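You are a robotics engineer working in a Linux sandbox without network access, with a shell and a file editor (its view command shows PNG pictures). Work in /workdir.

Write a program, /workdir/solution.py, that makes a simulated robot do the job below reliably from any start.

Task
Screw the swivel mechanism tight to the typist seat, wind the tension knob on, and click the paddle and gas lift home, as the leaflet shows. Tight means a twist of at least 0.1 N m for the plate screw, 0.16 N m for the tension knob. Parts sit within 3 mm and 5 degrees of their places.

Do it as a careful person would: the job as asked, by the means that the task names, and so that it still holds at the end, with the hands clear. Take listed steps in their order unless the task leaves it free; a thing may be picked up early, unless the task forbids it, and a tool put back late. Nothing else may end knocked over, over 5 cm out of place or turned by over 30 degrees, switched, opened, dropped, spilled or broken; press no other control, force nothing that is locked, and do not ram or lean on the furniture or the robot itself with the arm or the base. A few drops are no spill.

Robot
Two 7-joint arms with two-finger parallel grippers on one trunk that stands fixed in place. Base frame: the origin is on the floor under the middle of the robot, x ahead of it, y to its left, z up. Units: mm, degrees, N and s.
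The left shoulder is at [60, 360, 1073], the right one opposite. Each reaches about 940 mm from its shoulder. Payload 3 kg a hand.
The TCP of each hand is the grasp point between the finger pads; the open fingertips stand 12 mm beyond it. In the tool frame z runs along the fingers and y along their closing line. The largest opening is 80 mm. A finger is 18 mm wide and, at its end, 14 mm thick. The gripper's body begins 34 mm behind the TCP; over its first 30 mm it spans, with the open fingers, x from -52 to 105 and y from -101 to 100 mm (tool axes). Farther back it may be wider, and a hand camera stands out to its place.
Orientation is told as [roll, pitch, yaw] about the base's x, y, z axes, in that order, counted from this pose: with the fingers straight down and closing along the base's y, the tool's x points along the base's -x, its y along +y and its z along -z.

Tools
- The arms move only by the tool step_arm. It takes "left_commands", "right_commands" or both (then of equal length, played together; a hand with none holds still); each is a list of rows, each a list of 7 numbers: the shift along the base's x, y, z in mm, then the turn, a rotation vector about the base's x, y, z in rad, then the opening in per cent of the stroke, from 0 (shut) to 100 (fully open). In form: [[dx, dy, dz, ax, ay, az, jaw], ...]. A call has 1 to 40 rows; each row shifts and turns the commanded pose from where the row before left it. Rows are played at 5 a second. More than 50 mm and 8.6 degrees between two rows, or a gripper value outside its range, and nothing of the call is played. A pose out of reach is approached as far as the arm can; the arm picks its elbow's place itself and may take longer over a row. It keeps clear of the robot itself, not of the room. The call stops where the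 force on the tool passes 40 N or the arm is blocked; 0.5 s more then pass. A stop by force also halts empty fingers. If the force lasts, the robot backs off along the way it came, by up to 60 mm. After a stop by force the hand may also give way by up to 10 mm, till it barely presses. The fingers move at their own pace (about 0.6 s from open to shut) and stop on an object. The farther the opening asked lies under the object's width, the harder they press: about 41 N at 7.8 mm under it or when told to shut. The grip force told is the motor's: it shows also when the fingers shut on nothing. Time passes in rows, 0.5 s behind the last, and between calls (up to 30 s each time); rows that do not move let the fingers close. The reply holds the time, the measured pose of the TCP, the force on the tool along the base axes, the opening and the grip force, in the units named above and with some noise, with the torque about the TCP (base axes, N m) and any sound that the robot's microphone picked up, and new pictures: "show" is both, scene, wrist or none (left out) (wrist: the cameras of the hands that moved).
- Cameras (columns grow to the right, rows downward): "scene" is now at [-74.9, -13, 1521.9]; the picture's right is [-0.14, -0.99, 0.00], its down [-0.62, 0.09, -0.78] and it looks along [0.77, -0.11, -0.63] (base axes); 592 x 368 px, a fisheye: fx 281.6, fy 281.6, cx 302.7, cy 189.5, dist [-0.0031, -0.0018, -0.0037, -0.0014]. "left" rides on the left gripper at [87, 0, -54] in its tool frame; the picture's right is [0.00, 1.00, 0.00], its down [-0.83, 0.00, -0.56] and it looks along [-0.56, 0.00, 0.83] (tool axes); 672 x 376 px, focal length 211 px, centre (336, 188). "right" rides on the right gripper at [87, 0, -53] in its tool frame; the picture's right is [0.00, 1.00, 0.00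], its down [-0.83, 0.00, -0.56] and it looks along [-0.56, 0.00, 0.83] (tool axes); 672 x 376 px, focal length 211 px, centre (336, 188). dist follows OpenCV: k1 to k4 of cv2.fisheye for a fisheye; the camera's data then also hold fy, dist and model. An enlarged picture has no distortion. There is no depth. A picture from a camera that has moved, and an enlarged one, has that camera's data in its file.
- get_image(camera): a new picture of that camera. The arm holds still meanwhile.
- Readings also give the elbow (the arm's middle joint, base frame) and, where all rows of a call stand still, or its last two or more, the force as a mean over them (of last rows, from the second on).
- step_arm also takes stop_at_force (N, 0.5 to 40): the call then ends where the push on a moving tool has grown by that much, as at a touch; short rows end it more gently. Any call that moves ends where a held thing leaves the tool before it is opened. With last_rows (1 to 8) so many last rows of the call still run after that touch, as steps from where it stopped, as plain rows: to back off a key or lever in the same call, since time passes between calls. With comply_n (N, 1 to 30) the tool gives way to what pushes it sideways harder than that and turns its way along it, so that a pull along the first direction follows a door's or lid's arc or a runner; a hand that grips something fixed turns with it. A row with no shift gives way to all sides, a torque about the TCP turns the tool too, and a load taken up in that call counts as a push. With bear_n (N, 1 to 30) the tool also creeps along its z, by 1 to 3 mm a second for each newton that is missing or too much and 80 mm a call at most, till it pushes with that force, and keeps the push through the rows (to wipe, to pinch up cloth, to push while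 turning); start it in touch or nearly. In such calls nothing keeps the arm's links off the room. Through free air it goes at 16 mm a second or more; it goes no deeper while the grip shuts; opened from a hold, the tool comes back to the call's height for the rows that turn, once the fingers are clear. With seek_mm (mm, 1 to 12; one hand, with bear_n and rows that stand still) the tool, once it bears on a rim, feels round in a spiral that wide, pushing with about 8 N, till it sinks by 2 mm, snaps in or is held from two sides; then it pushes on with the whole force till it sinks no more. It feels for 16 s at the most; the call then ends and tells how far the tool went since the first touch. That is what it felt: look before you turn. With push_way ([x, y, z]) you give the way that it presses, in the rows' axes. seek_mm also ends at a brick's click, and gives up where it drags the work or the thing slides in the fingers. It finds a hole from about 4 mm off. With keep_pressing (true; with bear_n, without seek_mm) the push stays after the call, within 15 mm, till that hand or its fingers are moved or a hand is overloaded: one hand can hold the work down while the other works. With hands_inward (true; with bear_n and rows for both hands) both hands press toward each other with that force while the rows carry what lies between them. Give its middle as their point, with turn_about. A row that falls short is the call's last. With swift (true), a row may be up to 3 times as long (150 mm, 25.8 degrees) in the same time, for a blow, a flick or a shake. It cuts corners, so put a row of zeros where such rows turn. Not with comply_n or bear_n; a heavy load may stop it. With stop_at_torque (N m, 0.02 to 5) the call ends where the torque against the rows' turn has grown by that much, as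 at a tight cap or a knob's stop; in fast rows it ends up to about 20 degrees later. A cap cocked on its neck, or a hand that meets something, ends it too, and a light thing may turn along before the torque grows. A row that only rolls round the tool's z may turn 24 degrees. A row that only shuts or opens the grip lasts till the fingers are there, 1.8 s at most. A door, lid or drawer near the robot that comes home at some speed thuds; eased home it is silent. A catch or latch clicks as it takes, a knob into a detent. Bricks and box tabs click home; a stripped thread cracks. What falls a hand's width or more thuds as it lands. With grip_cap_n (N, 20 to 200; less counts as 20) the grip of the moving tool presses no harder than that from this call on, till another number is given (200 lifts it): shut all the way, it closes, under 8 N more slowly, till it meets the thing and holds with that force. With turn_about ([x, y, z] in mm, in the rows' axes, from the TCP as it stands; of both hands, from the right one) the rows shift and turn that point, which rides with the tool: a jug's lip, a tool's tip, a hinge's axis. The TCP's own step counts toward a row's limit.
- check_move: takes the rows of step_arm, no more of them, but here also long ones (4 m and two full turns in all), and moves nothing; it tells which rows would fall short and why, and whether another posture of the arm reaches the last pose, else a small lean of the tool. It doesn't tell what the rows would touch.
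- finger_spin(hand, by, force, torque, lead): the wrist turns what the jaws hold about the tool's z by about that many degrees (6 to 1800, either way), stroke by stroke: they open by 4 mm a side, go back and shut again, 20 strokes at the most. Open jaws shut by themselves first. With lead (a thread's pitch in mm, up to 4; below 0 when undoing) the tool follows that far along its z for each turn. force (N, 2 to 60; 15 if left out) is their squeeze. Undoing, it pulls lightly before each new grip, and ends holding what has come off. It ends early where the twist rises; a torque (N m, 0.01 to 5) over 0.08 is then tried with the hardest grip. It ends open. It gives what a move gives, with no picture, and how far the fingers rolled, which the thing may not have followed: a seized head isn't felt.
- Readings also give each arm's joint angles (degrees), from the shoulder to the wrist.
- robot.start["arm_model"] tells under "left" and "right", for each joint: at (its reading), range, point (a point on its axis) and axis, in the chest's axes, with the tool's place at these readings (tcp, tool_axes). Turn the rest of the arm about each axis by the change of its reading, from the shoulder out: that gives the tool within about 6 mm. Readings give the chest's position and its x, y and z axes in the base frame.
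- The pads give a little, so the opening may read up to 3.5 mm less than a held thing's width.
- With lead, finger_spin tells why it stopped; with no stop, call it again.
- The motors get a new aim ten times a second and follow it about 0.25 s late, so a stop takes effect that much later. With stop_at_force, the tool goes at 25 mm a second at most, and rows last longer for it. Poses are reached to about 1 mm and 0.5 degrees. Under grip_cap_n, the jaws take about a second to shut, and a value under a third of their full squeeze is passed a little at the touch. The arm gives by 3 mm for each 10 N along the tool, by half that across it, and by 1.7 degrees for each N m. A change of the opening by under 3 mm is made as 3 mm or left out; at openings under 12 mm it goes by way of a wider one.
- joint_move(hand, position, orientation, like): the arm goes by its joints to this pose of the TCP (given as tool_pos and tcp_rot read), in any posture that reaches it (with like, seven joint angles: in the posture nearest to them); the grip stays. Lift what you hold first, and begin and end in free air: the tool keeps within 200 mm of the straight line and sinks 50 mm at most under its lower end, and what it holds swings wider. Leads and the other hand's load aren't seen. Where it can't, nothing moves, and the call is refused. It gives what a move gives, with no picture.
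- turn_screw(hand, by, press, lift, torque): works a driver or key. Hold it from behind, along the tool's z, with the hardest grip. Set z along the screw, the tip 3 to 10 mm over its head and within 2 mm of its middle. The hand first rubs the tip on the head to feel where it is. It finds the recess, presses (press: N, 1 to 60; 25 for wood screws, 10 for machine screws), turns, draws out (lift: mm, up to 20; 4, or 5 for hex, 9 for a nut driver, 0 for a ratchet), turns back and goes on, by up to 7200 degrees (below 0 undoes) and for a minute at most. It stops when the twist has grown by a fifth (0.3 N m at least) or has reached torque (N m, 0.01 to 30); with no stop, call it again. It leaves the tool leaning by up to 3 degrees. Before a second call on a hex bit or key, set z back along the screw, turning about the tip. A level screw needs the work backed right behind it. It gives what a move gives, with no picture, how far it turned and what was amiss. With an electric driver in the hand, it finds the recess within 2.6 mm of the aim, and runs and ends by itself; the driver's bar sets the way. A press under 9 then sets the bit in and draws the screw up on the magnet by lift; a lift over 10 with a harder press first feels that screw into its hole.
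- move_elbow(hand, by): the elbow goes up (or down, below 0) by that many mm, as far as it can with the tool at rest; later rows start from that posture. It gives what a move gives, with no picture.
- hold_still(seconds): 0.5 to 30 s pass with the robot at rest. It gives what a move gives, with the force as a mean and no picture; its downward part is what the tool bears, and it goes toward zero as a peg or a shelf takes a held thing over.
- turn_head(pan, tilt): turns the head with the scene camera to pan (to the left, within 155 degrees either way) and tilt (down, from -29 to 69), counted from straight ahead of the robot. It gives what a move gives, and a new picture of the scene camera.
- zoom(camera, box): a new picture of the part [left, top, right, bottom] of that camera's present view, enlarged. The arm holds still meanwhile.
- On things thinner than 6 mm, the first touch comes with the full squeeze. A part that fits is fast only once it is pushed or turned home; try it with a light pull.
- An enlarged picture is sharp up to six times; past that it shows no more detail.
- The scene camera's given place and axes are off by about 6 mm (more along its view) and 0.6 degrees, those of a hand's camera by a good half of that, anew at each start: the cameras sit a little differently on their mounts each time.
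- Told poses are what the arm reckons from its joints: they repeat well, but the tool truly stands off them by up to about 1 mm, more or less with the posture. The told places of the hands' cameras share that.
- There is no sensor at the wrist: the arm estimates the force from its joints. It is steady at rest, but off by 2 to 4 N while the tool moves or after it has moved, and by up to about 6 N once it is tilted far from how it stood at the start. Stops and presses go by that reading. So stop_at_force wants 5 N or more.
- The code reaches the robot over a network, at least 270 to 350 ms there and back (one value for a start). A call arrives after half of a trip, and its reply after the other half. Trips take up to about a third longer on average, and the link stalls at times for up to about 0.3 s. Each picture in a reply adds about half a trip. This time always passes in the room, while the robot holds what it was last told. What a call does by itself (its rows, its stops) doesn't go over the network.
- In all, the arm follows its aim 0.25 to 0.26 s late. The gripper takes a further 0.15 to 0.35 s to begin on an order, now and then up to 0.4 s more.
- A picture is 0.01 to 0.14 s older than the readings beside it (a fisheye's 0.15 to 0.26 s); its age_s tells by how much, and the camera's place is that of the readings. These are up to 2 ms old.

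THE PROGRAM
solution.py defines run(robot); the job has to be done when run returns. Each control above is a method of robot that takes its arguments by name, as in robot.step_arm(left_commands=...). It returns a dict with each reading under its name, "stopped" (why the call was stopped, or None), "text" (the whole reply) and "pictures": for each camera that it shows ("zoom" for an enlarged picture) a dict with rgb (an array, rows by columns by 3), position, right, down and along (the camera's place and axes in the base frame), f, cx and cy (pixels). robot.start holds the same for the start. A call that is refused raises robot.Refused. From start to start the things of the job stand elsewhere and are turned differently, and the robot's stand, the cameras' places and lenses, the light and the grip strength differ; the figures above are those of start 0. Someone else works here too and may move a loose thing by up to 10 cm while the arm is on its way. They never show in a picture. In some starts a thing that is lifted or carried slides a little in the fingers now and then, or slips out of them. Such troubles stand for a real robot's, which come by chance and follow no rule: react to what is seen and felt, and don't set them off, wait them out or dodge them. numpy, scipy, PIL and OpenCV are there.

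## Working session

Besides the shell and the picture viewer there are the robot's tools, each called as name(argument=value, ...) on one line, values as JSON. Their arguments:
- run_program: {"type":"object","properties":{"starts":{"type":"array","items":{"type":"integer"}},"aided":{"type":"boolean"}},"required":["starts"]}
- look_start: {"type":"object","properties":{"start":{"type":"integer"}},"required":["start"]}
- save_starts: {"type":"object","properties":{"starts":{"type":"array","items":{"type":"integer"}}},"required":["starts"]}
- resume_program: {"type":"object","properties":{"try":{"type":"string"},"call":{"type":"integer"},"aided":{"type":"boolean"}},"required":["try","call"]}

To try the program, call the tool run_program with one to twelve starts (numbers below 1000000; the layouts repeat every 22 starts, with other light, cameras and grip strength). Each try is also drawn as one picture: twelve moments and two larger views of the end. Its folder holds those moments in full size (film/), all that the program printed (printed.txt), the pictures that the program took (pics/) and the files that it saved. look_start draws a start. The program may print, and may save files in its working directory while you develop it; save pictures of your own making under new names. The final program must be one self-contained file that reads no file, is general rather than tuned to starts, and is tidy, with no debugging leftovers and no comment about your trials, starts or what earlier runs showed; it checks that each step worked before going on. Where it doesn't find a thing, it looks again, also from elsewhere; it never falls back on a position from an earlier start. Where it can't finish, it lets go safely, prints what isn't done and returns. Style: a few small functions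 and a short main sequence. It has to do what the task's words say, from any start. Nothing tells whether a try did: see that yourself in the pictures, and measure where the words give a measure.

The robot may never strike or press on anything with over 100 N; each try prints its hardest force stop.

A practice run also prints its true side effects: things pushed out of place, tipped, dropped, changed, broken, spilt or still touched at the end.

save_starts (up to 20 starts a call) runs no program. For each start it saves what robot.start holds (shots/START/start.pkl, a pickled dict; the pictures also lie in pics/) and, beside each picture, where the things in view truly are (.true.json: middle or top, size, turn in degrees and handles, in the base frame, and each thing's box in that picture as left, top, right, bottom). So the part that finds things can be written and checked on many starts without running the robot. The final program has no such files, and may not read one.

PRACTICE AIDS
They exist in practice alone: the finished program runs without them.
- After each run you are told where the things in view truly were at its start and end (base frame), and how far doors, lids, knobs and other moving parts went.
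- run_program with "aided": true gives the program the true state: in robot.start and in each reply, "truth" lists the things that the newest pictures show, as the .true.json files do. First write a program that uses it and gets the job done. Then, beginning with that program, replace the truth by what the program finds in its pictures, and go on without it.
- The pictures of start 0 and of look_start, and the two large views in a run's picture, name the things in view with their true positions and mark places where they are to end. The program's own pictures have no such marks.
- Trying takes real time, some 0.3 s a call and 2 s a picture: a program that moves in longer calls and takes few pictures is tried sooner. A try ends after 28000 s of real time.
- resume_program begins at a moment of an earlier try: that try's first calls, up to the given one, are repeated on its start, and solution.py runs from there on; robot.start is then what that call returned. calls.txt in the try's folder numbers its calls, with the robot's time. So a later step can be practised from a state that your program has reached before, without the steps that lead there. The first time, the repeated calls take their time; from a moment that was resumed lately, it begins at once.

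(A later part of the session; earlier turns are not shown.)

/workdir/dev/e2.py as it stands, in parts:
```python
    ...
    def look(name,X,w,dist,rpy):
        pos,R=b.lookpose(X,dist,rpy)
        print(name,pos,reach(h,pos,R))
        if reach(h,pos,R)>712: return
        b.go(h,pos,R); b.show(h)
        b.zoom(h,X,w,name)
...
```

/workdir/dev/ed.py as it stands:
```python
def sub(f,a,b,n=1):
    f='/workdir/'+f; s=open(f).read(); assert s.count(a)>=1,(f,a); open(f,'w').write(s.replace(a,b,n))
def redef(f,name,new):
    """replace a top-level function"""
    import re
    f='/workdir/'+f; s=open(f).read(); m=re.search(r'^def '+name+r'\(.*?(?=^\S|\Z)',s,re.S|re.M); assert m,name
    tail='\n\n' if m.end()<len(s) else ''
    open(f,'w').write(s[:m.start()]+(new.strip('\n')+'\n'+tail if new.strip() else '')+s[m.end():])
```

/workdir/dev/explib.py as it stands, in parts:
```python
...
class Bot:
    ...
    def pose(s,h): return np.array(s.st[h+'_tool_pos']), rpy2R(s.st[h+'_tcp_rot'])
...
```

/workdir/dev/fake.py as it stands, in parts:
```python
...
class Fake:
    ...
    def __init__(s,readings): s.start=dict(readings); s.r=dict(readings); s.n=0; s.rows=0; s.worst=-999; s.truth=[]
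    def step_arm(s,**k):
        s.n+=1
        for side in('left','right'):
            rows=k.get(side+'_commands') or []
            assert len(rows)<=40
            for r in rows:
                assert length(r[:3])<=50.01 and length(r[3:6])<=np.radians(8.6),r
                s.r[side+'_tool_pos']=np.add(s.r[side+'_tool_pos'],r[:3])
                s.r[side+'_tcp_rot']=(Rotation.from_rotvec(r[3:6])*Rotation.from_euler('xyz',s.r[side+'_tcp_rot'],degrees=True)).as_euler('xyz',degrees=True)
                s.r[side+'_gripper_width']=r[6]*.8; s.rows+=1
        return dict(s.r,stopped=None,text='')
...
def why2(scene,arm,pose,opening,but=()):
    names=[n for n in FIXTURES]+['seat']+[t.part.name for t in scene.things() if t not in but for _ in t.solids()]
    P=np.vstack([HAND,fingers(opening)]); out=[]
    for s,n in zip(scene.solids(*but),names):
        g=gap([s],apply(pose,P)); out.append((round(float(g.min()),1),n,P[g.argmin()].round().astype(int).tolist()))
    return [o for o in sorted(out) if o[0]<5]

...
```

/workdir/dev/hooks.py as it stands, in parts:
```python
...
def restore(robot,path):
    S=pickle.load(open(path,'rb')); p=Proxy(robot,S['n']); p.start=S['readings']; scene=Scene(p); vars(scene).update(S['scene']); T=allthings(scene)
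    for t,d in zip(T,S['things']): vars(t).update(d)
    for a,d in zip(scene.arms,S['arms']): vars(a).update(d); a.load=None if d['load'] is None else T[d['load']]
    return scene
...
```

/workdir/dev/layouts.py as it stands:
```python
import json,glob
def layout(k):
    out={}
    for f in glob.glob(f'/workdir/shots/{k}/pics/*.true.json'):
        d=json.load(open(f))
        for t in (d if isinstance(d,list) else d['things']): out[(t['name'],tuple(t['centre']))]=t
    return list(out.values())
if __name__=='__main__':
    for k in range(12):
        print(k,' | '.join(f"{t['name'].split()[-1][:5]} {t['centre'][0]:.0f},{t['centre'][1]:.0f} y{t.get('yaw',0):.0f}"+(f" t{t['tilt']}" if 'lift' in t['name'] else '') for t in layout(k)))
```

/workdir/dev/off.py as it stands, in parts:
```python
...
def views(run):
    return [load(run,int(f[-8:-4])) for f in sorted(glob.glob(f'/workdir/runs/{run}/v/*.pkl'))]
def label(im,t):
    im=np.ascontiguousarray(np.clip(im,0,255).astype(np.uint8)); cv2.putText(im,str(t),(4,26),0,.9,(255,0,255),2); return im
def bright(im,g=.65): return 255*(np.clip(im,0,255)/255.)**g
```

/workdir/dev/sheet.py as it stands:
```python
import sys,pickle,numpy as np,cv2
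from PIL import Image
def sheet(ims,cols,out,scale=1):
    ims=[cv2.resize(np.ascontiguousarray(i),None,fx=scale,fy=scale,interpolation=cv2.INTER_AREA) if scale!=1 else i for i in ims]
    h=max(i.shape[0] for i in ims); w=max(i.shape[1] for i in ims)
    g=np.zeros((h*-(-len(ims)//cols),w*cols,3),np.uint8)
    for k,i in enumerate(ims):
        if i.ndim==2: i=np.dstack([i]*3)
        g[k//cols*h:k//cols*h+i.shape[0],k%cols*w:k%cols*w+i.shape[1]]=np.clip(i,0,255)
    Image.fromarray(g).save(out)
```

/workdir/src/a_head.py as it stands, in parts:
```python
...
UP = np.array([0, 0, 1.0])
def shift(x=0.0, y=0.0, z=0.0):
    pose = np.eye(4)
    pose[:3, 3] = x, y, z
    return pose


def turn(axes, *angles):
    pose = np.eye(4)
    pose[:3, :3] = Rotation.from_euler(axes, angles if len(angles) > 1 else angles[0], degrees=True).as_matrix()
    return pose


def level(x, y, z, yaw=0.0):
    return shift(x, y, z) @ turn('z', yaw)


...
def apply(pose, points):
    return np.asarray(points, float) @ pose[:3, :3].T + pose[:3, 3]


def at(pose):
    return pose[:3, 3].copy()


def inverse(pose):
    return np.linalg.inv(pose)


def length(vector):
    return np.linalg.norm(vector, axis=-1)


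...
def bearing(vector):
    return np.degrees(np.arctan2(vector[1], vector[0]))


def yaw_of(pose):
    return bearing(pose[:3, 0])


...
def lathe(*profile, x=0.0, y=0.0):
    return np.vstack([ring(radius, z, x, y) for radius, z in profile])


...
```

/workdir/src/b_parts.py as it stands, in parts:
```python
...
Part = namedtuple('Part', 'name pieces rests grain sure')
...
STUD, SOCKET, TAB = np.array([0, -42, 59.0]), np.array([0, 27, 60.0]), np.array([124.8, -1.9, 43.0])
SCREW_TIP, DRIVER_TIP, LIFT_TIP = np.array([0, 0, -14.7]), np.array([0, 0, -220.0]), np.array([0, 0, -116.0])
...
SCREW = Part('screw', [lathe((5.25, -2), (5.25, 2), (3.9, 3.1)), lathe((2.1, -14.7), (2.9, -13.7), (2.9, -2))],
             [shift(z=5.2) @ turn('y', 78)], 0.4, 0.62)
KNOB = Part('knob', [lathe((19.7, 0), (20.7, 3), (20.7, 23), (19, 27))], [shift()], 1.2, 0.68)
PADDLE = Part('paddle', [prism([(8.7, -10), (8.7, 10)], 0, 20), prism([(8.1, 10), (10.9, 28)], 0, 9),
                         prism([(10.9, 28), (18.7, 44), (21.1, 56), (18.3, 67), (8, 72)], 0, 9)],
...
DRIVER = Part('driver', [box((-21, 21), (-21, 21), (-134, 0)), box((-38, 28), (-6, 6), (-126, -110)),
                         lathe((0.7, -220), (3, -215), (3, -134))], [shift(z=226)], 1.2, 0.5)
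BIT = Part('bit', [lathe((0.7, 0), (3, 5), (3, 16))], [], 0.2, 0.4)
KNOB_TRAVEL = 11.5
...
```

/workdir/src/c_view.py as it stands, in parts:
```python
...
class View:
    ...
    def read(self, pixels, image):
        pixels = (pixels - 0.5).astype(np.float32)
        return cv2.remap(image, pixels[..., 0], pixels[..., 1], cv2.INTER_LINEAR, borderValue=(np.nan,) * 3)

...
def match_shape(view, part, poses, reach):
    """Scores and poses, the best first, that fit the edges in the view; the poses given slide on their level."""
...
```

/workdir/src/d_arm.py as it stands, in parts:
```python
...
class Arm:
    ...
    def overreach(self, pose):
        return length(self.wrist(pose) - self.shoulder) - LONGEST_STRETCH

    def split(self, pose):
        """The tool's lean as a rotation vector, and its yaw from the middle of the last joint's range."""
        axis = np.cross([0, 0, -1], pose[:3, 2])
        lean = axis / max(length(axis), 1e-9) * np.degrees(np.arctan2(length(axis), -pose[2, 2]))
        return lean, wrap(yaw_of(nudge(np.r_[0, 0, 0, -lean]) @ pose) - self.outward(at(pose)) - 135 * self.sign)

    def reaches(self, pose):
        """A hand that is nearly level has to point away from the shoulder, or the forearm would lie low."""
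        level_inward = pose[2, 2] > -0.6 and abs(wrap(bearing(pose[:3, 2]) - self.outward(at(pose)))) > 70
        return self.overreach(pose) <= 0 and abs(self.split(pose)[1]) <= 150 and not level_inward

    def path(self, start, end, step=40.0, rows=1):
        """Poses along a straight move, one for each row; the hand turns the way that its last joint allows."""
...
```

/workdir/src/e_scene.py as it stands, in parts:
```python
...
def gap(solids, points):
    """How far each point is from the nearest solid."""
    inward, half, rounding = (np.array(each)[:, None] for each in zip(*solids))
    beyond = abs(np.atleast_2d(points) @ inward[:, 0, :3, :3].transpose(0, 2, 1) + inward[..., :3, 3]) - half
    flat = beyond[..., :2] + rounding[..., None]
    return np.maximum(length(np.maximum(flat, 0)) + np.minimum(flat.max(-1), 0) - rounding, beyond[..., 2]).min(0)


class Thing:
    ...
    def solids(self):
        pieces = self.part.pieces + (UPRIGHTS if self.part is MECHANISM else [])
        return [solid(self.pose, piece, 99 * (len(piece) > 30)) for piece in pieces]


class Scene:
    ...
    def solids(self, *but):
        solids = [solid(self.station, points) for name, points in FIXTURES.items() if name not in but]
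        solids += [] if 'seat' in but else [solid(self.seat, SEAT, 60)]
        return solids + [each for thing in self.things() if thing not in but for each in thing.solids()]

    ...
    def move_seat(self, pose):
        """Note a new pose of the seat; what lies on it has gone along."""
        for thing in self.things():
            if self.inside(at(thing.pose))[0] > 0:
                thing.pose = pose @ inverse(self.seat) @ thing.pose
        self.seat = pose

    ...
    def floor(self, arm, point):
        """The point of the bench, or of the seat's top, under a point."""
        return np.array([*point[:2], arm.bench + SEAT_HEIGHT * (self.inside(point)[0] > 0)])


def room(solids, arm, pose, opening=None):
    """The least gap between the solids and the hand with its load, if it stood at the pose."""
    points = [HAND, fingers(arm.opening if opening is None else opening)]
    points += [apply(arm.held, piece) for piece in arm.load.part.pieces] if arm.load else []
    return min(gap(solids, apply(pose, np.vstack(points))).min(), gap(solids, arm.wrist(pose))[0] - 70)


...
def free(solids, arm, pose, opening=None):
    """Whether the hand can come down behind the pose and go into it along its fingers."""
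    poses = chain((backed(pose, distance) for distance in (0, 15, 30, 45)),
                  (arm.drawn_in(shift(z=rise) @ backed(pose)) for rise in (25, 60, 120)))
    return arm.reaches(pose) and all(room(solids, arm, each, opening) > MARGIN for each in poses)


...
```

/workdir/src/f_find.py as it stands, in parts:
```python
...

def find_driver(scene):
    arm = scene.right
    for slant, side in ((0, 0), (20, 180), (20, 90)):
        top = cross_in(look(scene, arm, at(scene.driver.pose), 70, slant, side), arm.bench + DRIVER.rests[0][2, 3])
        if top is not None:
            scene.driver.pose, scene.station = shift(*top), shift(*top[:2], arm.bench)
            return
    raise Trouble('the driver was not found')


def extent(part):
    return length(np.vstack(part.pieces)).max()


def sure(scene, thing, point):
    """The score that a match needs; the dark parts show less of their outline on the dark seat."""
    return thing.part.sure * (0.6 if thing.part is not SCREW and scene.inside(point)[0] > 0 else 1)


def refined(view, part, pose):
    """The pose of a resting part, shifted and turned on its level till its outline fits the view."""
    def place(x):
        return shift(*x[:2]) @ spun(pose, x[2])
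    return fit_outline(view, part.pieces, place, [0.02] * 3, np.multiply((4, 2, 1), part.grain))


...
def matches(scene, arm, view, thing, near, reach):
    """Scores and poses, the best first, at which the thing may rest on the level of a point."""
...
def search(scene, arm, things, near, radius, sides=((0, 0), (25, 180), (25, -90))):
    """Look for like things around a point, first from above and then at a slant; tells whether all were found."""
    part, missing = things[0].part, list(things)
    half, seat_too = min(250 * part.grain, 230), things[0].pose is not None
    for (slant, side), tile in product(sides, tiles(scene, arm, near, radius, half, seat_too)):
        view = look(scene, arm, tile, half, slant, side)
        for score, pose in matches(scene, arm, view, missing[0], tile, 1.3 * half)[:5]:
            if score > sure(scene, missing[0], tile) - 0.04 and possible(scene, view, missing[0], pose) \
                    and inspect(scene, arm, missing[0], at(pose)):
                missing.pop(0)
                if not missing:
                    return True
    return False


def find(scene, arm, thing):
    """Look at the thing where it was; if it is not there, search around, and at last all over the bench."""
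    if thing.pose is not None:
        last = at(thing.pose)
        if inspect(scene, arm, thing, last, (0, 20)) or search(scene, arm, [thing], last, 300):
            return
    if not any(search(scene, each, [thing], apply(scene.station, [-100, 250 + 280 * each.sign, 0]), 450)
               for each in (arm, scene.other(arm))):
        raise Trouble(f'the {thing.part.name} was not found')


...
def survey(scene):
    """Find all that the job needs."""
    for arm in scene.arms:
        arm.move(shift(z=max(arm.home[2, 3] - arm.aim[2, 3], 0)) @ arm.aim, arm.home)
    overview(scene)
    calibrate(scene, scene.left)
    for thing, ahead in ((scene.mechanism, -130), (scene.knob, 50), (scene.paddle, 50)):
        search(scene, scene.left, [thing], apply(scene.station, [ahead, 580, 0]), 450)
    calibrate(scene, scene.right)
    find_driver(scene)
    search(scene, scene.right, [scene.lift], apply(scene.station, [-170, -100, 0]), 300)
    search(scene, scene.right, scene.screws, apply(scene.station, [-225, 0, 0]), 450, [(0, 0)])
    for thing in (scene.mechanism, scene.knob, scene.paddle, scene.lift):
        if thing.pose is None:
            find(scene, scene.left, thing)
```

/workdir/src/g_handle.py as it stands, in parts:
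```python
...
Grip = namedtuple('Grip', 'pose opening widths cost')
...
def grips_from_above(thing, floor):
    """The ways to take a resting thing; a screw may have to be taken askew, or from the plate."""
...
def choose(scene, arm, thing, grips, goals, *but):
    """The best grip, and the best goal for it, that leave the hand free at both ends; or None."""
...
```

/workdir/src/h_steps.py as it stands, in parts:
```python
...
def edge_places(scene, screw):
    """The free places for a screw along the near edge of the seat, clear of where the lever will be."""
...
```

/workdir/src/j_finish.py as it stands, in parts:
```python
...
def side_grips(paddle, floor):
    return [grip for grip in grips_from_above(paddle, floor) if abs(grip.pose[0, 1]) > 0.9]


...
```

```bash
cd /workdir; python3 - <<'E'
import sys; sys.path.insert(0,'dev')
from ed import *
sub('dev/fake.py',"    def step_arm(s,**k):","    def check_move(s,**k): return dict(text='every row is in reach')\n    def step_arm(s,**k):")
E
cat > dev/x10.py <<'E'
exec(open('/workdir/dev/fake.py').read())
scene=restore(None,'/workdir/runs/044_start8/ck_survey.pkl')
print([at(s.pose) for s in scene.screws],at(scene.station))
screw=scene.screws[2]; arm=scene.right
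scene.screws[0].pose=level(610.6,55.2,794.7,180)@SCREW.rests[0]; scene.screws[1].pose=level(621.5,-28,794.7,180)@SCREW.rests[0]
G=grips_from_above(screw,arm.bench); here=scene.solids()
ok=[g for g in G if free(here,arm,screw.pose@g.pose,g.opening)]
print(len(G),len(ok))
from collections import Counter
C=Counter()
best=[]
for g in G:
    p=screw.pose@g.pose
    w=why2(scene,arm,p,g.opening); w=[x for x in w if x[1] not in('screw',)]
    r=room(here,arm,p,g.opening)
    best.append((round(r,1),arm.reaches(p),round(yaw_of(p)),arm.split(p)[0][:2].round().tolist(),round(arm.split(p)[1]),w[:3]))
for b in sorted(best,key=lambda b:-b[0])[:8]: print(b)
E
python3 dev/x10.py
```

```text
[array([ 551.66, -225.23,  744.9 ]), array([534.57, -72.74, 744.9 ]), array([ 745.38, -217.32,  744.9 ]), array([ 721.37, -288.11,  744.9 ])] [ 804.74 -212.45  739.7 ]
1296 5
(np.float64(2.3), True, -177, [1.0, -25.0], -54, [(2.3, 'bench', [9, -28, 12]), (3.0, 'seat', [20, 102, -45])])
(np.float64(2.3), True, -177, [2.0, -30.0], -54, [(2.3, 'bench', [9, -28, 12]), (2.8, 'seat', [20, 102, -45])])
(np.float64(2.3), True, -177, [2.0, -35.0], -54, [(2.3, 'bench', [9, -28, 12]), (2.6, 'seat', [20, 102, -45])])
(np.float64(2.3), True, -172, [4.0, -25.0], -49, [(2.3, 'bench', [9, -28, 12]), (3.8, 'block', [107, -13, -68])])
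(np.float64(2.3), True, -172, [4.0, -30.0], -49, [(2.3, 'bench', [9, -28, 12]), (3.5, 'block', [107, -13, -68])])
(np.float64(2.3), True, -172, [5.0, -35.0], -49, [(2.3, 'bench', [9, -28, 12]), (3.4, 'block', [107, -13, -68])])
(np.float64(0.8), True, 178, [-1.0, -25.0], -59, [(0.8, 'seat', [20, 102, -45]), (2.3, 'bench', [9, -28, 12]), (2.8, 'strip', [95, 13, -48])])
(np.float64(0.6), True, 23, [18.0, -41.0], 146, [(0.6, 'driver', [95, 13, -48]), (1.9, 'rack', [18, 94, -34]), (2.3, 'bench', [-9, -29, 12])])
```

```bash
cd /workdir; cat >> dev/x10.py <<'E'
print('---')
for seat in (scene.seat,level(750,146,794.7,-88.5)):
    scene.move_seat(seat); here=scene.solids(); there=scene.solids(screw)
    ok=[g for g in G if free(here,arm,screw.pose@g.pose,g.opening)]; print(len(ok))
    for g in ok[:30:3]:
        print(round(g.cost),[(free(there,arm,goal@g.pose,g.opening),round(arm.split(goal@g.pose)[1]),round(arm.overreach(goal@g.pose))) for goal,c in edge_places(scene,screw)])
    print(choose(scene,arm,screw,G,edge_places(scene,screw)) is not None)
E
python3 dev/x10.py | sed -n '/---/,$p'
```

```text
---
5
41 [(np.False_, -177, -58), (np.False_, 177, -9), (np.False_, 174, 18)]
43 [(np.False_, -172, -63), (np.False_, -178, -14), (np.False_, 179, 13)]
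False
10
28 [(np.False_, 147, 25), (np.False_, 142, 80), (np.False_, 140, 109)]
36 [(np.False_, 162, 17), (np.False_, 157, 74), (np.False_, 155, 104)]
41 [(np.False_, 172, 25), (np.False_, 167, 85), (np.False_, 165, 116)]
44 [(np.False_, 177, 20), (np.False_, 172, 79), (np.False_, 170, 111)]
False
```

```bash
cd /workdir; sed -n '/CHECKPOINT wind_knob/,$p' runs/044_start9/printed.txt | cut -c1-170 | head -14; sed -n '490,520p' runs/044_start9/calls.txt | tr '\n' ';' ; cat > dev/x11.py <<'E'
exec(open('/workdir/dev/fake.py').read())
scene=restore(None,'/workdir/runs/044_start9/ck_wind_knob.pkl')
paddle=scene.paddle; print(at(paddle.pose),yaw_of(paddle.pose),at(scene.seat),yaw_of(scene.seat))
tab = scene.mechanism.pose @ shift(*TAB); goal=tab @ turn('z', -90)
for arm in scene.arms:
  for g in side_grips(paddle,arm.bench):
    p=goal@g.pose; q=paddle.pose@g.pose
    print(arm.side,round(yaw_of(p)),arm.split(p)[0][:2].round(),'pick',free(scene.solids(),arm,q,g.opening),'put',free(scene.solids(paddle),arm,p,g.opening),round(arm.split(p)[1]),round(arm.overreach(p)),why2(scene,arm,p,g.opening,[paddle])[:2])
E
python3 dev/x11.py
```

```text
CHECKPOINT wind_knob call 508 clock 1362.2
 inspect 510 mechanism True [660.1  84.8 795.1] y85.6 [([662.0, 110.0, 825.0], 86.0, 0)]
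seat left [659.9  85.1 795.1] y85.6 [([660.0, 87.0, 767.0], 86.0, 0)]
 inspect 512 paddle True [898.1 428.5 740.1] y-8.9 [([904.0, 460.0, 750.0], 81.0, 0)]
 take left paddle [898.7 429.3 740.1] y-9.3 lean [ -4. -25.] cost 21.3 w 21.2 # 519
 carried True left paddle # 527
 inspect 529 paddle True [604.3 323.9 740.1] y-98.3 [([636.0, 321.0, 750.0], -8.0, 0)]
 take left paddle [604.7 324.2 740.1] y-98.5 lean [-0. -0.] cost 13.0 w 21.2 # 536
 carried True left paddle # 542
 inspect 544 paddle True [604.6 324.9 740.1] y-98.2 [([636.0, 322.0, 750.0], -8.0, 0)]
 take left paddle [604.6 325.2 740.1] y-98.3 lean [-0. -0.] cost 13.0 w 21.2 # 551
 carried True left paddle # 563
TROUBLE # 563 fetch < bring_over < fit_paddle
fit_paddle: no hand finds a way to bring the paddle to its place
490 1164.1 s step_arm;491 1165.4 s step_arm;492 1166.7 s step_arm;493 1168.0 s step_arm;494 1169.2 s step_arm;495 1170.5 s step_arm;496 1171.7 s step_arm;497 1173.0 s step_arm;498 1176.7 s step_arm;499 1243.1 s finger_spin;500 1309.1 s finger_spin;501 1346.9 s finger_spin;502 1348.5 s step_arm;503 1350.4 s step_arm;504 1352.2 s step_arm;505 1358.1 s step_arm;506 1358.5 s get_image;507 1360.3 s step_arm;508 1362.2 s step_arm;509 1365.6 s step_arm;510 1366.0 s zoom;511 1371.9 s step_arm;512 1372.3 s zoom;513 1373.9 s check_move;514 1379.8 s step_arm;515 1380.2 s zoom;516 1383.7 s step_arm;517 1385.8 s step_arm;518 1386.9 s step_arm;519 1388.9 s step_arm;520 1393.4 s step_arm;[898.26 428.62 740.1 ] -8.933462492692048 [659.96  86.33 795.1 ] 85.82443859435602
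left 86 [-0. -0.] pick False put True -35 -167 []
left 86 [-15.   1.] pick False put True -35 -173 []
left 86 [15. -1.] pick False put True -35 -155 []
left 86 [-25.   2.] pick False put True -35 -174 []
left 86 [25. -2.] pick False put True -35 -146 []
left 86 [-35.   3.] pick False put True -35 -173 []
left 86 [35. -3.] pick False put True -35 -134 []
left 86 [-45.   3.] pick False put True -35 -170 []
left 86 [45. -3.] pick False put True -35 -121 []
left -94 [0. 0.] pick False put True 145 -167 []
left -94 [15. -1.] pick False put True 145 -155 []
left -94 [-15.   1.] pick False put True 145 -173 []
left -94 [25. -2.] pick False put True 145 -146 []
left -94 [-25.   2.] pick False put True 145 -174 []
left -94 [35. -3.] pick False put False 145 -134 [(-2.5, 'mechanism', [107, 13, -68])]
left -94 [-35.   3.] pick False put True 145 -173 []
left -94 [45. -3.] pick False put False 145 -121 [(-2.6, 'mechanism', [107, 13, -68]), (-0.7, 'mechanism', [95, -13, -48])]
left -94 [-45.   3.] pick False put True 145 -170 []
right 86 [-0. -0.] pick False put False 178 40 []
right 86 [-15.   1.] pick False put False 178 81 []
right 86 [15. -1.] pick False put False 178 4 []
right 86 [-25.   2.] pick False put False 178 111 []
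right 86 [25. -2.] pick False put False 178 -16 []
right 86 [-35.   3.] pick False put False 178 140 []
right 86 [35. -3.] pick False put False 178 -32 []
right 86 [-45.   3.] pick False put False 178 169 []
right 86 [45. -3.] pick False put False 178 -44 []
right -94 [0. 0.] pick False put False -2 40 []
right -94 [15. -1.] pick False put False -2 4 []
right -94 [-15.   1.] pick False put False -2 81 []
right -94 [25. -2.] pick False put True -2 -16 []
right -94 [-25.   2.] pick False put False -2 111 []
right -94 [35. -3.] pick False put False -2 -32 [(-2.5, 'mechanism', [107, 13, -68])]
right -94 [-35.   3.] pick False put False -2 140 []
right -94 [45. -3.] pick False put False -2 -44 [(-2.6, 'mechanism', [107, 13, -68]), (-0.3, 'mechanism', [95, -13, -48])]
right -94 [-45.   3.] pick False put False -2 169 []
```

```bash
cd /workdir; grep -n "lift" runs/044_start0/printed.txt | cut -c1-170 | head -12; python3 dev/layouts.py | cut -c1-330
```

```text
10: inspect 53 gas lift True [ 787.8 -399.2  765.5] y-85.3 [([786.0, -383.0, 765.0], 2.0, 91)]
168: inspect 544 gas lift True [ 787.9 -399.5  765.5] y-85.4 [([786.0, -383.0, 765.0], 2.0, 91)]
171:TROUBLE # 546 sink_lift < fit_lift
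172:fit_lift: the hand finds no way to turn the gas lift upright
174: inspect 550 gas lift True [ 787.6 -398.9  765.5] y-85.4 [([786.0, -383.0, 765.0], 2.0, 91)]
177:TROUBLE # 552 sink_lift < fit_lift
178:fit_lift: the hand finds no way to turn the gas lift upright
180: inspect 556 gas lift True [ 788.  -399.   765.5] y-85.4 [([786.0, -383.0, 765.0], 2.0, 91)]
183:TROUBLE # 558 sink_lift < fit_lift
184:fit_lift: the hand finds no way to turn the gas lift upright
186: inspect 562 gas lift True [ 788.1 -399.5  765.5] y-85.3 [([786.0, -383.0, 765.0], 2.0, 91)]
189:TROUBLE # 564 sink_lift < fit_lift
0 seat 781,-90 y-90 | mecha 672,225 y93 | screw 659,-526 y-157 | screw 725,-443 y134 | screw 579,-351 y-137 | screw 584,-174 y-163 | knob 833,153 y145 | paddl 816,296 y-133 | lift 786,-383 y2 t91 | screw 855,-362 y-90
1 seat 709,-17 y2 | mecha 671,340 y111 | screw 540,-260 y-154 | knob 911,380 y124 | paddl 820,344 y-84 | lift 540,-334 y39 t91 | screw 805,-263 y-90 | o 800,-263 y0 | screw 805,-348 y-90
2 seat 707,-32 y-90 | mecha 691,297 y-117 | screw 532,-314 y-173 | screw 556,-402 y-104 | screw 725,-293 y-81 | knob 897,355 y-65 | paddl 898,259 y-80 | lift 647,-422 y-125 t91 | screw 805,-263 y-90 | screw 805,-348 y-90 | o 800,-263 y0
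3 seat 768,-82 y-94 | mecha 678,225 y-172 | screw 539,-375 y-49 | screw 567,-521 y-149 | screw 714,-480 y-130 | knob 847,159 y-132 | paddl 895,248 y-10 | lift 718,-408 y-176 t0 | screw 805,-362 y-90 | screw 805,-447 y-90 | o 800,-362 y0
4 seat 718,70 y-89 | mecha 677,403 y45 | screw 718,-317 y-177 | screw 553,-229 y162 | screw 726,-282 y-96 | screw 739,-189 y79 | knob 845,315 y-85 | paddl 904,393 y-159 | lift 605,-359 y121 t91 | screw 805,-213 y-90 | screw 805,-298 y-90
5 seat 731,9 y-90 | mecha 675,309 y88 | screw 533,-99 y-14 | screw 550,-60 y91 | screw 648,-421 y-150 | screw 726,-280 y167 | knob 801,301 y-42 | paddl 885,331 y-180 | lift 547,-404 y89 t91 | screw 805,-263 y-90 | o 800,-263 y0 | screw 805,-348 y-90 | shaft 806,-263 y0
6 seat 764,83 y-92 | mecha 618,398 y-84 | screw 554,-314 y-130 | screw 536,-191 y-97 | screw 565,-100 y-55 | screw 554,26 y-68 | knob 875,315 y-144 | paddl 901,464 y154 | lift 672,-251 y-84 t91 | screw 805,-162 y-90 | screw 805,-247 y-90 | o 800,-162 y0 | shaft 806,-162 y0
7 seat 738,-136 y-92 | mecha 622,274 y84 | screw 543,-346 y92 | screw 679,-479 y-116 | screw 549,-155 y-71 | knob 588,113 y175 | paddl 852,166 y-169 | lift 542,-484 y79 t91 | screw 805,-362 y-90 | screw 805,-447 y-90 | o 800,-362 y0
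8 seat 740,69 y-84 | mecha 629,405 y145 | screw 555,-230 y-107 | screw 743,-212 y159 | screw 533,-78 y-153 | screw 726,-284 y38 | knob 878,347 y40 | paddl 897,431 y-10 | lift 583,-361 y-140 t91 | screw 805,-213 y-90 | screw 805,-298 y-90 | o 800,-213 y0 | shaft 806,-213 y0
9 seat 752,130 y87 | mecha 672,451 y-2 | screw 565,-295 y76 | screw 648,-80 y93 | screw 557,-166 y176 | screw 547,-245 y158 | knob 900,351 y-94 | paddl 904,460 y81 | lift 687,-305 y-116 t91 | screw 805,-162 y-90 | screw 805,-247 y-90 | o 800,-162 y0 | shaft 806,-162 y0
10 seat 712,141 y-92 | mecha 717,454 y-96 | screw 680,-199 y59 | screw 569,-81 y-149 | screw 520,-197 y-174 | screw 539,-155 y-58 | knob 945,364 y-154 | paddl 921,464 y-139 | lift 566,-311 y-49 t91 | screw 805,-163 y-90 | screw 805,-248 y-90 | o 800,-163 y0 | shaft 806,-163 y0
11 seat 758,-1 y179 | mecha 645,359 y-104 | screw 524,-161 y-140 | screw 571,-403 y-58 | screw 683,-295 y-168 | knob 853,244 y52 | paddl 902,380 y149 | lift 689,-383 y-114 t91 | screw 805,-262 y-90 | screw 805,-347 y-90 | o 800,-262 y0 | shaft 806,-262 y0
```

```bash
cd /workdir; ls runs/044_start0/v | tr '\n' ' ' | cut -c1-1000; echo; python3 - <<'E'
exec(open('/workdir/dev/off.py').read())
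V=[v for v in views('044_start0') if length(v.e['point'][:2]-[780,-400])<130]
print([(v.n,v.e['by'][-2],v.e['half']) for v in V])
sheet([label(bright(v.rgb,.8),v.n) for v in V[:4]],2,'/workdir/my/a.png',1)
E
grep -h "sunk\|feel mate\|bear sink" runs/044_start5/printed.txt | tail -4
```

```text
0006.pkl 0008.pkl 0010.pkl 0012.pkl 0014.pkl 0016.pkl 0021.pkl 0023.pkl 0025.pkl 0027.pkl 0029.pkl 0031.pkl 0034.pkl 0036.pkl 0038.pkl 0040.pkl 0042.pkl 0044.pkl 0049.pkl 0051.pkl 0053.pkl 0055.pkl 0057.pkl 0059.pkl 0061.pkl 0063.pkl 0065.pkl 0067.pkl 0069.pkl 0071.pkl 0073.pkl 0076.pkl 0090.pkl 0112.pkl 0135.pkl 0138.pkl 0151.pkl 0178.pkl 0180.pkl 0183.pkl 0197.pkl 0201.pkl 0205.pkl 0219.pkl 0223.pkl 0234.pkl 0238.pkl 0241.pkl 0245.pkl 0260.pkl 0265.pkl 0269.pkl 0273.pkl 0296.pkl 0298.pkl 0300.pkl 0304.pkl 0311.pkl 0312.pkl 0322.pkl 0324.pkl 0326.pkl 0329.pkl 0336.pkl 0337.pkl 0346.pkl 0348.pkl 0350.pkl 0352.pkl 0355.pkl 0371.pkl 0373.pkl 0382.pkl 0400.pkl 0416.pkl 0451.pkl 0472.pkl 0475.pkl 0481.pkl 0497.pkl 0517.pkl 0526.pkl 0544.pkl 0546.pkl 0550.pkl 0552.pkl 0556.pkl 0558.pkl 0562.pkl 0564.pkl 0568.pkl 0570.pkl 0574.pkl 0576.pkl 

[(49, 'find_driver', 70), (51, 'search', 230), (53, 'inspect', np.float64(160.7737973711325)), (63, 'inspect', np.float64(33.56155300614687)), (373, 'find_driver', 70), (544, 'inspect', np.float64(160.7737973711325)), (550, 'inspect', np.float64(160.7737973711325)), (556, 'inspect', np.float64(160.7737973711325)), (562, 'inspect', np.float64(160.7737973711325)), (568, 'inspect', np.float64(160.7737973711325)), (574, 'inspect', np.float64(160.7737973711325))]
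   feel mate # 514 True [ 0.6  1.1 16.6] [1.2 0.6 0.3]
   feel mate # 543 False [ 1.3  0.5 -0.8] [ 1.   0.3 -6.4]
   bear sink_lift 10 [ 681.     7.1 1001. ] [ 1.3 -0.1  3.7]
 sunk [680.3   6.6 939.2] [([678.0, 5.0, 924.0], 166.0, 0)]
```

View /workdir/my/a.png

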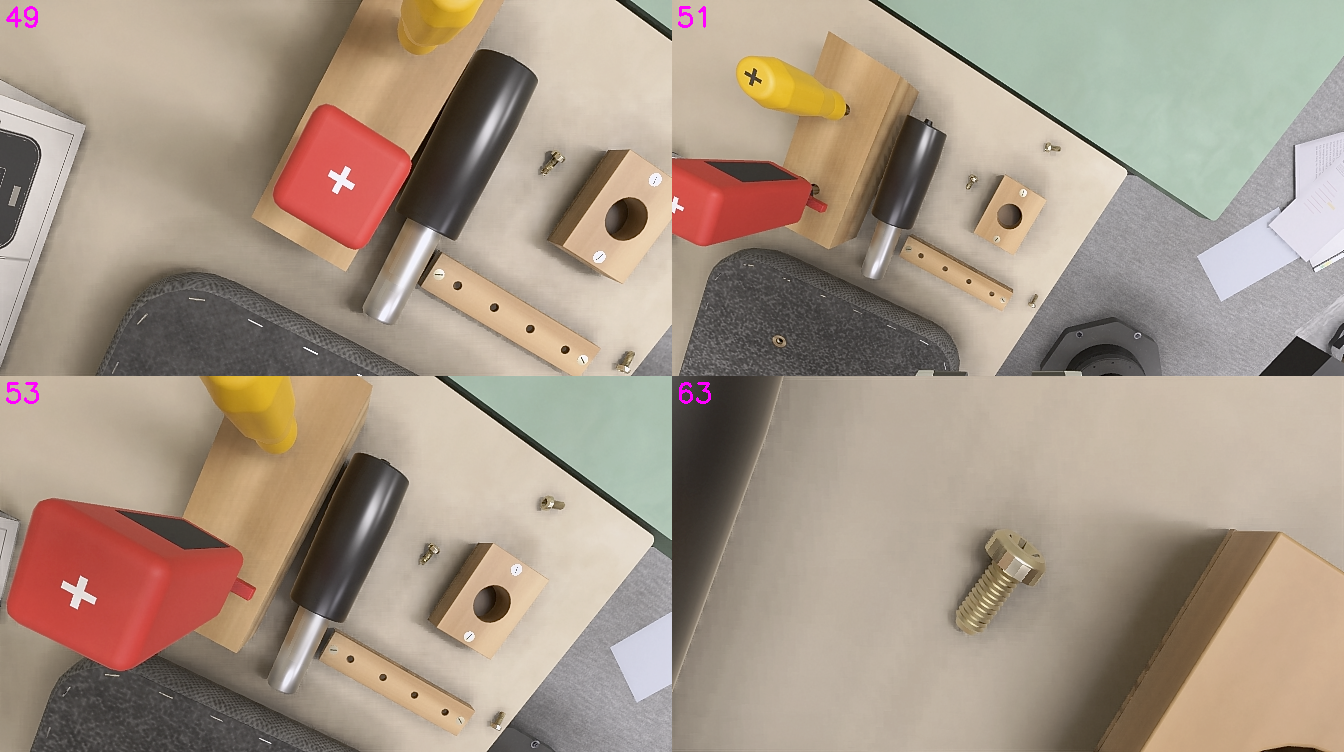

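```bash
cd /workdir; cat > dev/x12.py <<'E'
exec(open('/workdir/dev/fake.py').read())
for k in (0,1,2,3,4,5,6,7,8,9,10,11):
    run=f'044_start{k}' if k!=3 else '042_start3'
    cks=[c for c in('place_mechanism','lay_screws','survey') if glob.glob(f'/workdir/runs/{run}/ck_{c}.pkl')]
    scene=restore(None,f'/workdir/runs/{run}/ck_{cks[0]}.pkl'); arm=scene.right; lift=scene.lift
    for s in scene.screws: s.pose=None
    G=grips_from_above(lift,arm.bench)
    print(k,cks[0],(at(lift.pose)-at(scene.station)).round(),'axis',round(bearing(lift.pose[:3,2])),round(lift.pose[2,2],1),[(bool(free(scene.solids(),arm,lift.pose@g.pose,g.opening)),[w[:2] for w in why2(scene,arm,lift.pose@g.pose,g.opening)[:2]],round(arm.split(lift.pose@g.pose)[1])) for g in G[:2]])
E
python3 dev/x12.py
```

```text
0 place_mechanism [-67. -38.  25.] axis -85 0.0 [(False, [(-27.0, 'rack'), (-7.4, 'driver')], -127), (False, [(-27.0, 'rack'), (-7.4, 'driver')], 53)]
1 place_mechanism [-273.  -55.   25.] axis 120 0.0 [(True, [], 70), (True, [], -110)]
2 place_mechanism [-167. -175.   25.] axis -125 0.0 [(False, [], -162), (True, [], 18)]
3 place_mechanism [-110.  -61.  116.] axis 0 1.0 [(True, [], 138), (True, [], 138)]
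4 survey [-215. -154.   25.] axis -154 0.0 [(False, [], 162), (True, [], -18)]
5 place_mechanism [-189.  -74.  115.] axis -111 1.0 [(True, [], 72), (True, [], 72)]
6 place_mechanism [-129. -109.   25.] axis -84 0.0 [(False, [(-4.2, 'block'), (-2.0, 'rack')], -137), (False, [(-4.2, 'block'), (-2.0, 'rack')], 43)]
7 lay_screws [-259. -104.   25.] axis 79 0.0 [(False, [(-3.9, 'block')], 46), (False, [(-3.9, 'block')], -134)]
8 survey [-210. -163.   25.] axis -53 0.0 [(True, [], -96), (True, [], 84)]
9 place_mechanism [-126. -159.   25.] axis -116 0.0 [(False, [], -165), (True, [], 15)]
10 place_mechanism [-226. -162.   25.] axis -49 0.0 [(True, [], -98), (True, [], 82)]
11 place_mechanism [-122. -137.   25.] axis -115 0.0 [(False, [(-1.9, 'block')], -156), (False, [(-1.9, 'block')], 24)]
```

```bash
cd /workdir; cat > dev/x13.py <<'E'
exec(open('/workdir/dev/fake.py').read())
def lift_grips(lift,places=(0,12,-12,24,-24)):
    return [Grip(inverse(lift.pose)@level(*apply(lift.pose,along*UP),bearing(lift.pose[:3,2])+flip)@turn('XY',180+roll,lean)@shift(z=-rise),
      (50 if along>-40 else 28)+12,(46,52),abs(along)/2+abs(lean)/5+abs(roll)/4+rise/2)
      for along,flip,lean,roll,rise in product(places,(0,180),(0,15,-15,30,-30),(0,8,-8,16,-16),(0,6))]
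for k in (0,6,7,11):
    run=f'044_start{k}'
    cks=[c for c in('place_mechanism','lay_screws','survey') if glob.glob(f'/workdir/runs/{run}/ck_{c}.pkl')]
    scene=restore(None,f'/workdir/runs/{run}/ck_{cks[0]}.pkl'); arm=scene.right; lift=scene.lift
    for s in scene.screws: s.pose=None
    G=sorted([g for g in lift_grips(lift) if free(scene.solids(),arm,lift.pose@g.pose,g.opening)],key=lambda g:g.cost)
    print(k,len(G),[round(g.cost,1) for g in G[:5]])
    if k==0:
        for al in (-55,-70,-85,-100,-108,40,60):
            G=sorted([g for g in lift_grips(lift,[al]) if free(scene.solids(),arm,lift.pose@g.pose,g.opening)],key=lambda g:g.cost)
            print(' rod',al,len(G),[(arm.split(lift.pose@g.pose)[0][:2].round().tolist()) for g in G[:5]])
        was=lift.pose; piv=apply(was,-100*UP); t0=time.time()
        for dth in (0,-10,-20,-30,-40):
          for dy in (-20,0,20):
            row=[]
            for dx in (0,-15,-30,-45,-60):
                lift.pose=shift(dx,dy)@shift(*piv)@turn('z',dth)@shift(*-piv)@was
                g=gap(scene.solids(lift,'bench','strip'),apply(lift.pose,np.vstack([lathe(*[(14 if z<-40 else 25,z) for z in range(-116,74,9)])]))).min()
                row.append('  x' if g<1 else '%3d'%sum(free(scene.solids(),arm,lift.pose@g.pose,g.opening) for g in lift_grips(lift)))
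            print(dth,dy,*row)
        print(time.time()-t0)
E
python3 dev/x13.py
```

```text
0 0 []
 rod -55 0 []
 rod -70 0 []
 rod -85 0 []
 rod -100 4 [[1.0, -16.0], [1.0, -16.0], [-14.0, -9.0], [-14.0, -17.0]]
 rod -108 13 [[0.0, -0.0], [-1.0, 8.0], [1.0, -8.0], [0.0, -0.0], [1.0, -16.0]]
 rod 40 0 []
 rod 60 0 []
0 -20   0   0   0   0   0
0 0   0   0   2   4  12
0 20   x   x   x   x   x
-10 -20   0   0   0   0   x
-10 0   0   0   2  21   x
-10 20   x   x   x   x   x
-20 -20   0   6   x   x   x
-20 0  16  20   x   x   x
-20 20   x   x   x   x   x
-30 -20   x   x   x   x   x
-30 0   x   x   x   x   x
-30 20   x   x   x   x   x
-40 -20   x   x   x   x   x
-40 0   x   x   x   x   x
-40 20   x   x   x   x   x
11.366069316864014
6 38 [8.0, 8.0, 10.0, 10.0, 11.0]
7 135 [6.0, 6.0, 8.0, 8.0, 8.0]
11 72 [3.0, 5.0, 5.0, 5.0, 6.0]
```

```bash
cd /workdir; grep -n -A3 "#426" runs/044_start9/printed.txt | cut -c1-250; sed -n '424,431p' runs/044_start9/calls.txt; grep -h "stopped" runs/044_start*/printed.txt | cut -c1-140 | sed 's/#[0-9]*//' | sort | uniq -c | sort -rn | head; python3 - <<'E'
exec(open('/workdir/dev/fake.py').read())
scene=restore(None,'/workdir/runs/044_start9/ck_set_screws.pkl'); arm=scene.right
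for v in views('044_start9'):
    if 'drive' in v.e['by'] and 'find_bit' not in v.e['by']: print(v.n,at(v.e['tcp']),arm.split(v.e['tcp']),round(arm.overreach(v.e['tcp'])))
print(scene.right.readings['right_joint angles'])
E
```

```text
117:   #426 step_arm > heard: click
118-TROUBLE # 428 follow < move < drive < drive_screws
119-drive_screws: the right hand did not get where it should: out of reach
120-   shape bit 432 [ 1.4 -0.   0. ] [0.57, 0.41]
424 1019.7 s step_arm
425 1022.5 s step_arm
426 1025.4 s step_arm
427 1027.4 s step_arm
428 1028.5 s step_arm
429 1030.2 s step_arm
430 1032.2 s step_arm
431 1036.2 s step_arm
      1 set_screws: the left hand did not get where it should: stopped in row 24 (left hand): the held thing left the tool; the commanded pose is no
      1 place_mechanism: the left hand did not get where it should: stopped in row 6 (left hand): the held thing left the tool; the commanded pose i
      1 lay_screws: the right hand did not get where it should: stopped in row 13 (right hand): the held thing left the tool; the commanded pose is 
      1 lay_screws: the right hand did not get where it should: stopped in row 12 (right hand): the held thing left the tool; the commanded pose is 
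      1     step_arm > the left tool went since the first touch: [-0.7, -2.6, -9.0] | stopped in row 8 (left hand): it sank and bears again, or 
      1     step_arm > stopped in row 6 (left hand): the held thing left the tool; the commanded pose is now the measured one
      1     step_arm > stopped in row 24 (left hand): the held thing left the tool; the commanded pose is now the measured one
      1     step_arm > stopped in row 19 (left hand): the force on the tool passed its limit at 40 N (the readings are from after the stop); the 
      1     step_arm > heard: thud | stopped in row 13 (right hand): the held thing left the tool; the commanded pose is now the measured one
      1     step_arm > heard: thud | stopped in row 12 (right hand): the held thing left the tool; the commanded pose is now the measured one
372 [ 604.6  160.2 1037.3] (array([ 16.97, -17.67,   0.  ]), np.float64(-45.06582543580811)) -109
385 [ 600.1   22.6 1035.6] (array([ 13.71, -19.33,   0.  ]), np.float64(-45.19435098767889)) -196
[29.9, -58.6, -32.5, 146.2, -27.4, 88.4, 12.7]
```

```bash
cd /workdir; grep -B4 -A8 "passed its limit" runs/044_start*/printed.txt | cut -c14-230; grep -B2 -A12 "^   #.*row 6 (left hand): the held" runs/044_start*/printed.txt | cut -c14-200;  grep -B4 -A8 "^   #.*row 24 (left hand): the held" runs/044_start*/printed.txt | cut -c14-200
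```

```text
t9/printed.txt-overview [742.5 126.5 795. ] y85.5 [ 798.5 -162.   740. ]
t9/printed.txt:   #18 step_arm > stopped in row 19 (left hand): the force on the tool passed its limit at 40 N (the readings are from after the stop); the commanded pose is now the measured one
t9/printed.txt-   feel calibrate # 18 True [-0.4  0.5  7.5] [-1.7 -0.7  0.3]
t9/printed.txt-calibrate left [-1.5 -2.8  3.9] [-0.11, 0.06, 0.06] [750.8 129.3 795.1] y86.8 [([752.0, 130.0, 767.0], 87.0, 0)]
t9/printed.txt- inspect 23 mechanism True [647.7 451.  740.1] y-2.2 [([672.0, 451.0, 770.0], -2.0, 0)]
t9/printed.txt- inspect 27 knob True [898.7 350.2 740.1] y-11.8 [([900.0, 351.0, 754.0], -94.0, 0)]
t9/printed.txt- inspect 31 paddle True [898.3 428.6 740.1] y-8.9 [([904.0, 460.0, 750.0], 81.0, 0)]
t9/printed.txt-   feel calibrate # 46 True [ 0.2  1.1 19.6] [ 2.2  0.  -0.9]
t9/printed.txt-calibrate right [ 0.7  4.2 -7.5] [-0.31, 0.02, 0.5] [753.1 129.5 795.5] y86.7 [([752.0, 130.0, 767.0], 87.0, 0)]
t9/printed.txt-driver [ 804.8 -162.8  740.5] [([805.0, -162.0, 899.0], -90.0, 0), ([806.0, -162.0, 795.0], None, None)]
t10/printed.txt- inspect 177 mechanism True [721.9 476.4 739.7] y-96.6 [([717.0, 454.0, 770.0], -96.0, 0)]
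t10/printed.txt-seat left [657.8  91.5 794.7] y-88.2 [([657.0, 93.0, 767.0], -88.0, 0)]
t10/printed.txt:   #186 step_arm > stopped in row 6 (left hand): the held thing left the tool; the commanded pose is now the measured one
t10/printed.txt-TROUBLE # 186 follow < move < take < pick < place_mechanism
t10/printed.txt-place_mechanism: the left hand did not get where it should: stopped in row 6 (left hand): the held thing left the tool; the commanded pose is now the measured one
t10/printed.txt- RECOVERED # 189
t10/printed.txt- inspect 191 mechanism True [722.8 473.5 739.7] y-96.5 [([719.0, 453.0, 770.0], -96.0, 0)]
t10/printed.txt-seat left [657.4  91.2 794.7] y-88.2 [([657.0, 93.0, 767.0], -88.0, 0)]
t10/printed.txt- take left mechanism [721.3 474.3 739.7] y-96.8 lean [-0. -0.] cost -11.9 w 38.0 # 202
t10/printed.txt- inspect 212 mechanism True [657.4  91.1 794.7] y-88.0 [([658.0, 70.0, 825.0], -88.0, 0)]
t10/printed.txt-  peer 0 left # 214 False [-0.1  1.6] [ 0.6 -0.7]
t10/printed.txt-  peer 1 left # 216 False [-0.1  1.2] [ 0.2 -0.5]
t10/printed.txt-  peer 2 left # 218 False [0.  0.7] [ 0.3 -0.2]
t10/printed.txt-  peer 3 left # 220 False [0.  1.3] [ 0.5 -1. ]
t10/printed.txt-  misfit 0.84 [-0.4  0.6] 0.08 [([658.0, 70.0, 825.0], -88.0, 0)]
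t11/printed.txt-seat left [659.1  28.5 794.9] y178.8 [([658.0, 28.0, 767.0], 178.0, 0)]
t11/printed.txt-  peer 1 left # 338 False [-0.6  0.6] [0.9 0.7]
t11/printed.txt- inspect 340 screw True [518.1  77.6 800.1] y163.1 [([524.0, 75.0, 799.0], -67.0, 78)]
t11/printed.txt- take left screw [517.3  77.4 800.1] y164.9 lean [-18. -70.] cost -72.0 w 9.5 # 348
t11/printed.txt:   #349 step_arm > stopped in row 24 (left hand): the held thing left the tool; the commanded pose is now the measured one
t11/printed.txt-TROUBLE # 349 follow < cross < travel < sight < insert_screw < set_screw < set_screws
t11/printed.txt-set_screws: the left hand did not get where it should: stopped in row 24 (left hand): the held thing left the tool; the commanded pose is now the measured one
t11/printed.txt- RECOVERED # 352
t11/printed.txt- inspect 354 mechanism True [658.9  28.3 794.9] y178.3 [([635.0, 28.0, 825.0], 178.0, 0)]
t11/printed.txt-seat left [658.9  28.8 794.9] y178.6 [([658.0, 28.0, 767.0], 178.0, 0)]
t11/printed.txt-  peer 1 left # 356 False [-0.3 -0.1] [0.9 0.6]
t11/printed.txt- inspect 360 screw False [597.3  87.6 800.1] [([586.0, 74.0, 799.0], 6.0, 78)]
t11/printed.txt- inspect 364 screw True [585.2  69.1 800.1] y-99.0 [([586.0, 74.0, 799.0], 6.0, 78)]
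```

```bash
cd /workdir; cp -r src /tmp/src_044; python3 - <<'E'
import sys; sys.path.insert(0,'dev')
from ed import *
sub('src/b_parts.py',"[shift()], 1.2, 0.68)\nPADDLE","[shift()], 1.2, 0.82)\nPADDLE")
sub('src/b_parts.py',"              [shift()], 1.2, 0.68)","              [shift()], 1.2, 0.78)")
sub('src/b_parts.py',"BIT = Part('bit', [lathe((0.7, 0), (3, 5), (3, 16))], [], 0.2, 0.4)","BIT = Part('bit', [lathe((0.7, 0), (3, 5), (3, 16)), lathe((3.6, 16), (3.6, 80))], [], 0.2, 0.2)")
sub('src/f_find.py',"score > sure(scene, missing[0], tile) - 0.04 and","score > min(sure(scene, missing[0], tile) - 0.04, 0.64) and")
sub('src/f_find.py',"((scene.mechanism, -130), (scene.knob, 50), (scene.paddle, 50))","((scene.mechanism, -130), (scene.paddle, 50), (scene.knob, 50))")
sub('src/f_find.py',"            scene.driver.pose, scene.station = shift(*top), shift(*top[:2], arm.bench)\n","            scene.driver.pose = shift(*top)\n")
sub('src/f_find.py',"    find_driver(scene)\n    search(","    find_driver(scene)\n    scene.station = scene.driver.pose @ inverse(DRIVER.rests[0])\n    search(")
redef('src/f_find.py','inspect','''
def inspect(scene, arm, thing, point, looks=1):
    """Look closely, past the other things, whether the thing rests at a point; note its pose if so."""
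    near, reach, others = scene.floor(arm, point), 15 + extent(thing.part) / 4, scene.solids(thing)

    def hidden(angles):
        line = near + np.outer(np.arange(15, 200, 5), apply(turn('yz', *angles), UP))
        return angles[0] / 6 - min(gap(others, line).min(), 9)
    for angles in sorted([(0, 0), *product((17, 33), range(0, 360, 45))], key=hidden)[:looks]:
        view = look(scene, arm, near, reach + extent(thing.part), *angles)
        for score, pose in matches(scene, arm, view, thing, near, reach)[:1]:
            if score > sure(scene, thing, near):
                thing.pose = refined(view, thing.part, pose)
                return True
    return False
''')
sub('src/f_find.py',"inspect(scene, arm, thing, last, (0, 20))","inspect(scene, arm, thing, last, 2)")
E
cat > dev/x7.py <<'E'
exec(open('/workdir/dev/off.py').read())
B0=Part('bit', [lathe((0.7, 0), (3, 5), (3, 16))], [], 0.2, 0.4)
for run in [f'044_start{s}' for s in (0,2,5,6,9,10,11)]+['043_start3','041_start5']:
    V=[v for v in views(run) if 'find_bit' in v.e['by']]
    for v in V[::3][:5]:
        guess=v.e['tcp']@v.e['held']@shift(*DRIVER_TIP)
        m=match_shape(v,BIT,[guess],20); m0=match_shape(v,B0,[guess],20)
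        print(run,v.n,(at(m0[0][1])-at(guess))[:2].round(1),[(round(float(s),2),(at(p)-at(m0[0][1]))[:2].round(1).tolist()) for s,p in m[:3]])
E
python3 dev/x7.py
```

```text
044_start2 432 [ 3.6 -0.2] []
044_start2 482 [2.  0.2] []
044_start2 532 [4.6 2.6] [(0.21, [-13.6, -1.6])]
044_start2 583 [-0.   1.6] []
044_start9 370 [2.2 0.2] [(0.21, [-0.2, -0.2])]
044_start9 414 [ 0.6 -0.4] []
044_start9 451 [ 0.6 -0. ] []
044_start11 420 [3.4 1. ] [(0.23, [-0.4, 0.0])]
044_start11 473 [-3.4 -0.8] [(0.25, [0.0, 0.6]), (0.23, [-3.6, 1.4]), (0.21, [-11.0, 1.8])]
044_start11 526 [-3.2 -3. ] [(0.27, [-11.2, 1.8]), (0.23, [-3.6, 1.6]), (0.22, [0.2, 1.2])]
044_start11 582 [-1.8  3.2] [(0.28, [0.2, -0.2]), (0.26, [-8.2, 0.4]), (0.25, [-5.6, 0.4])]
```

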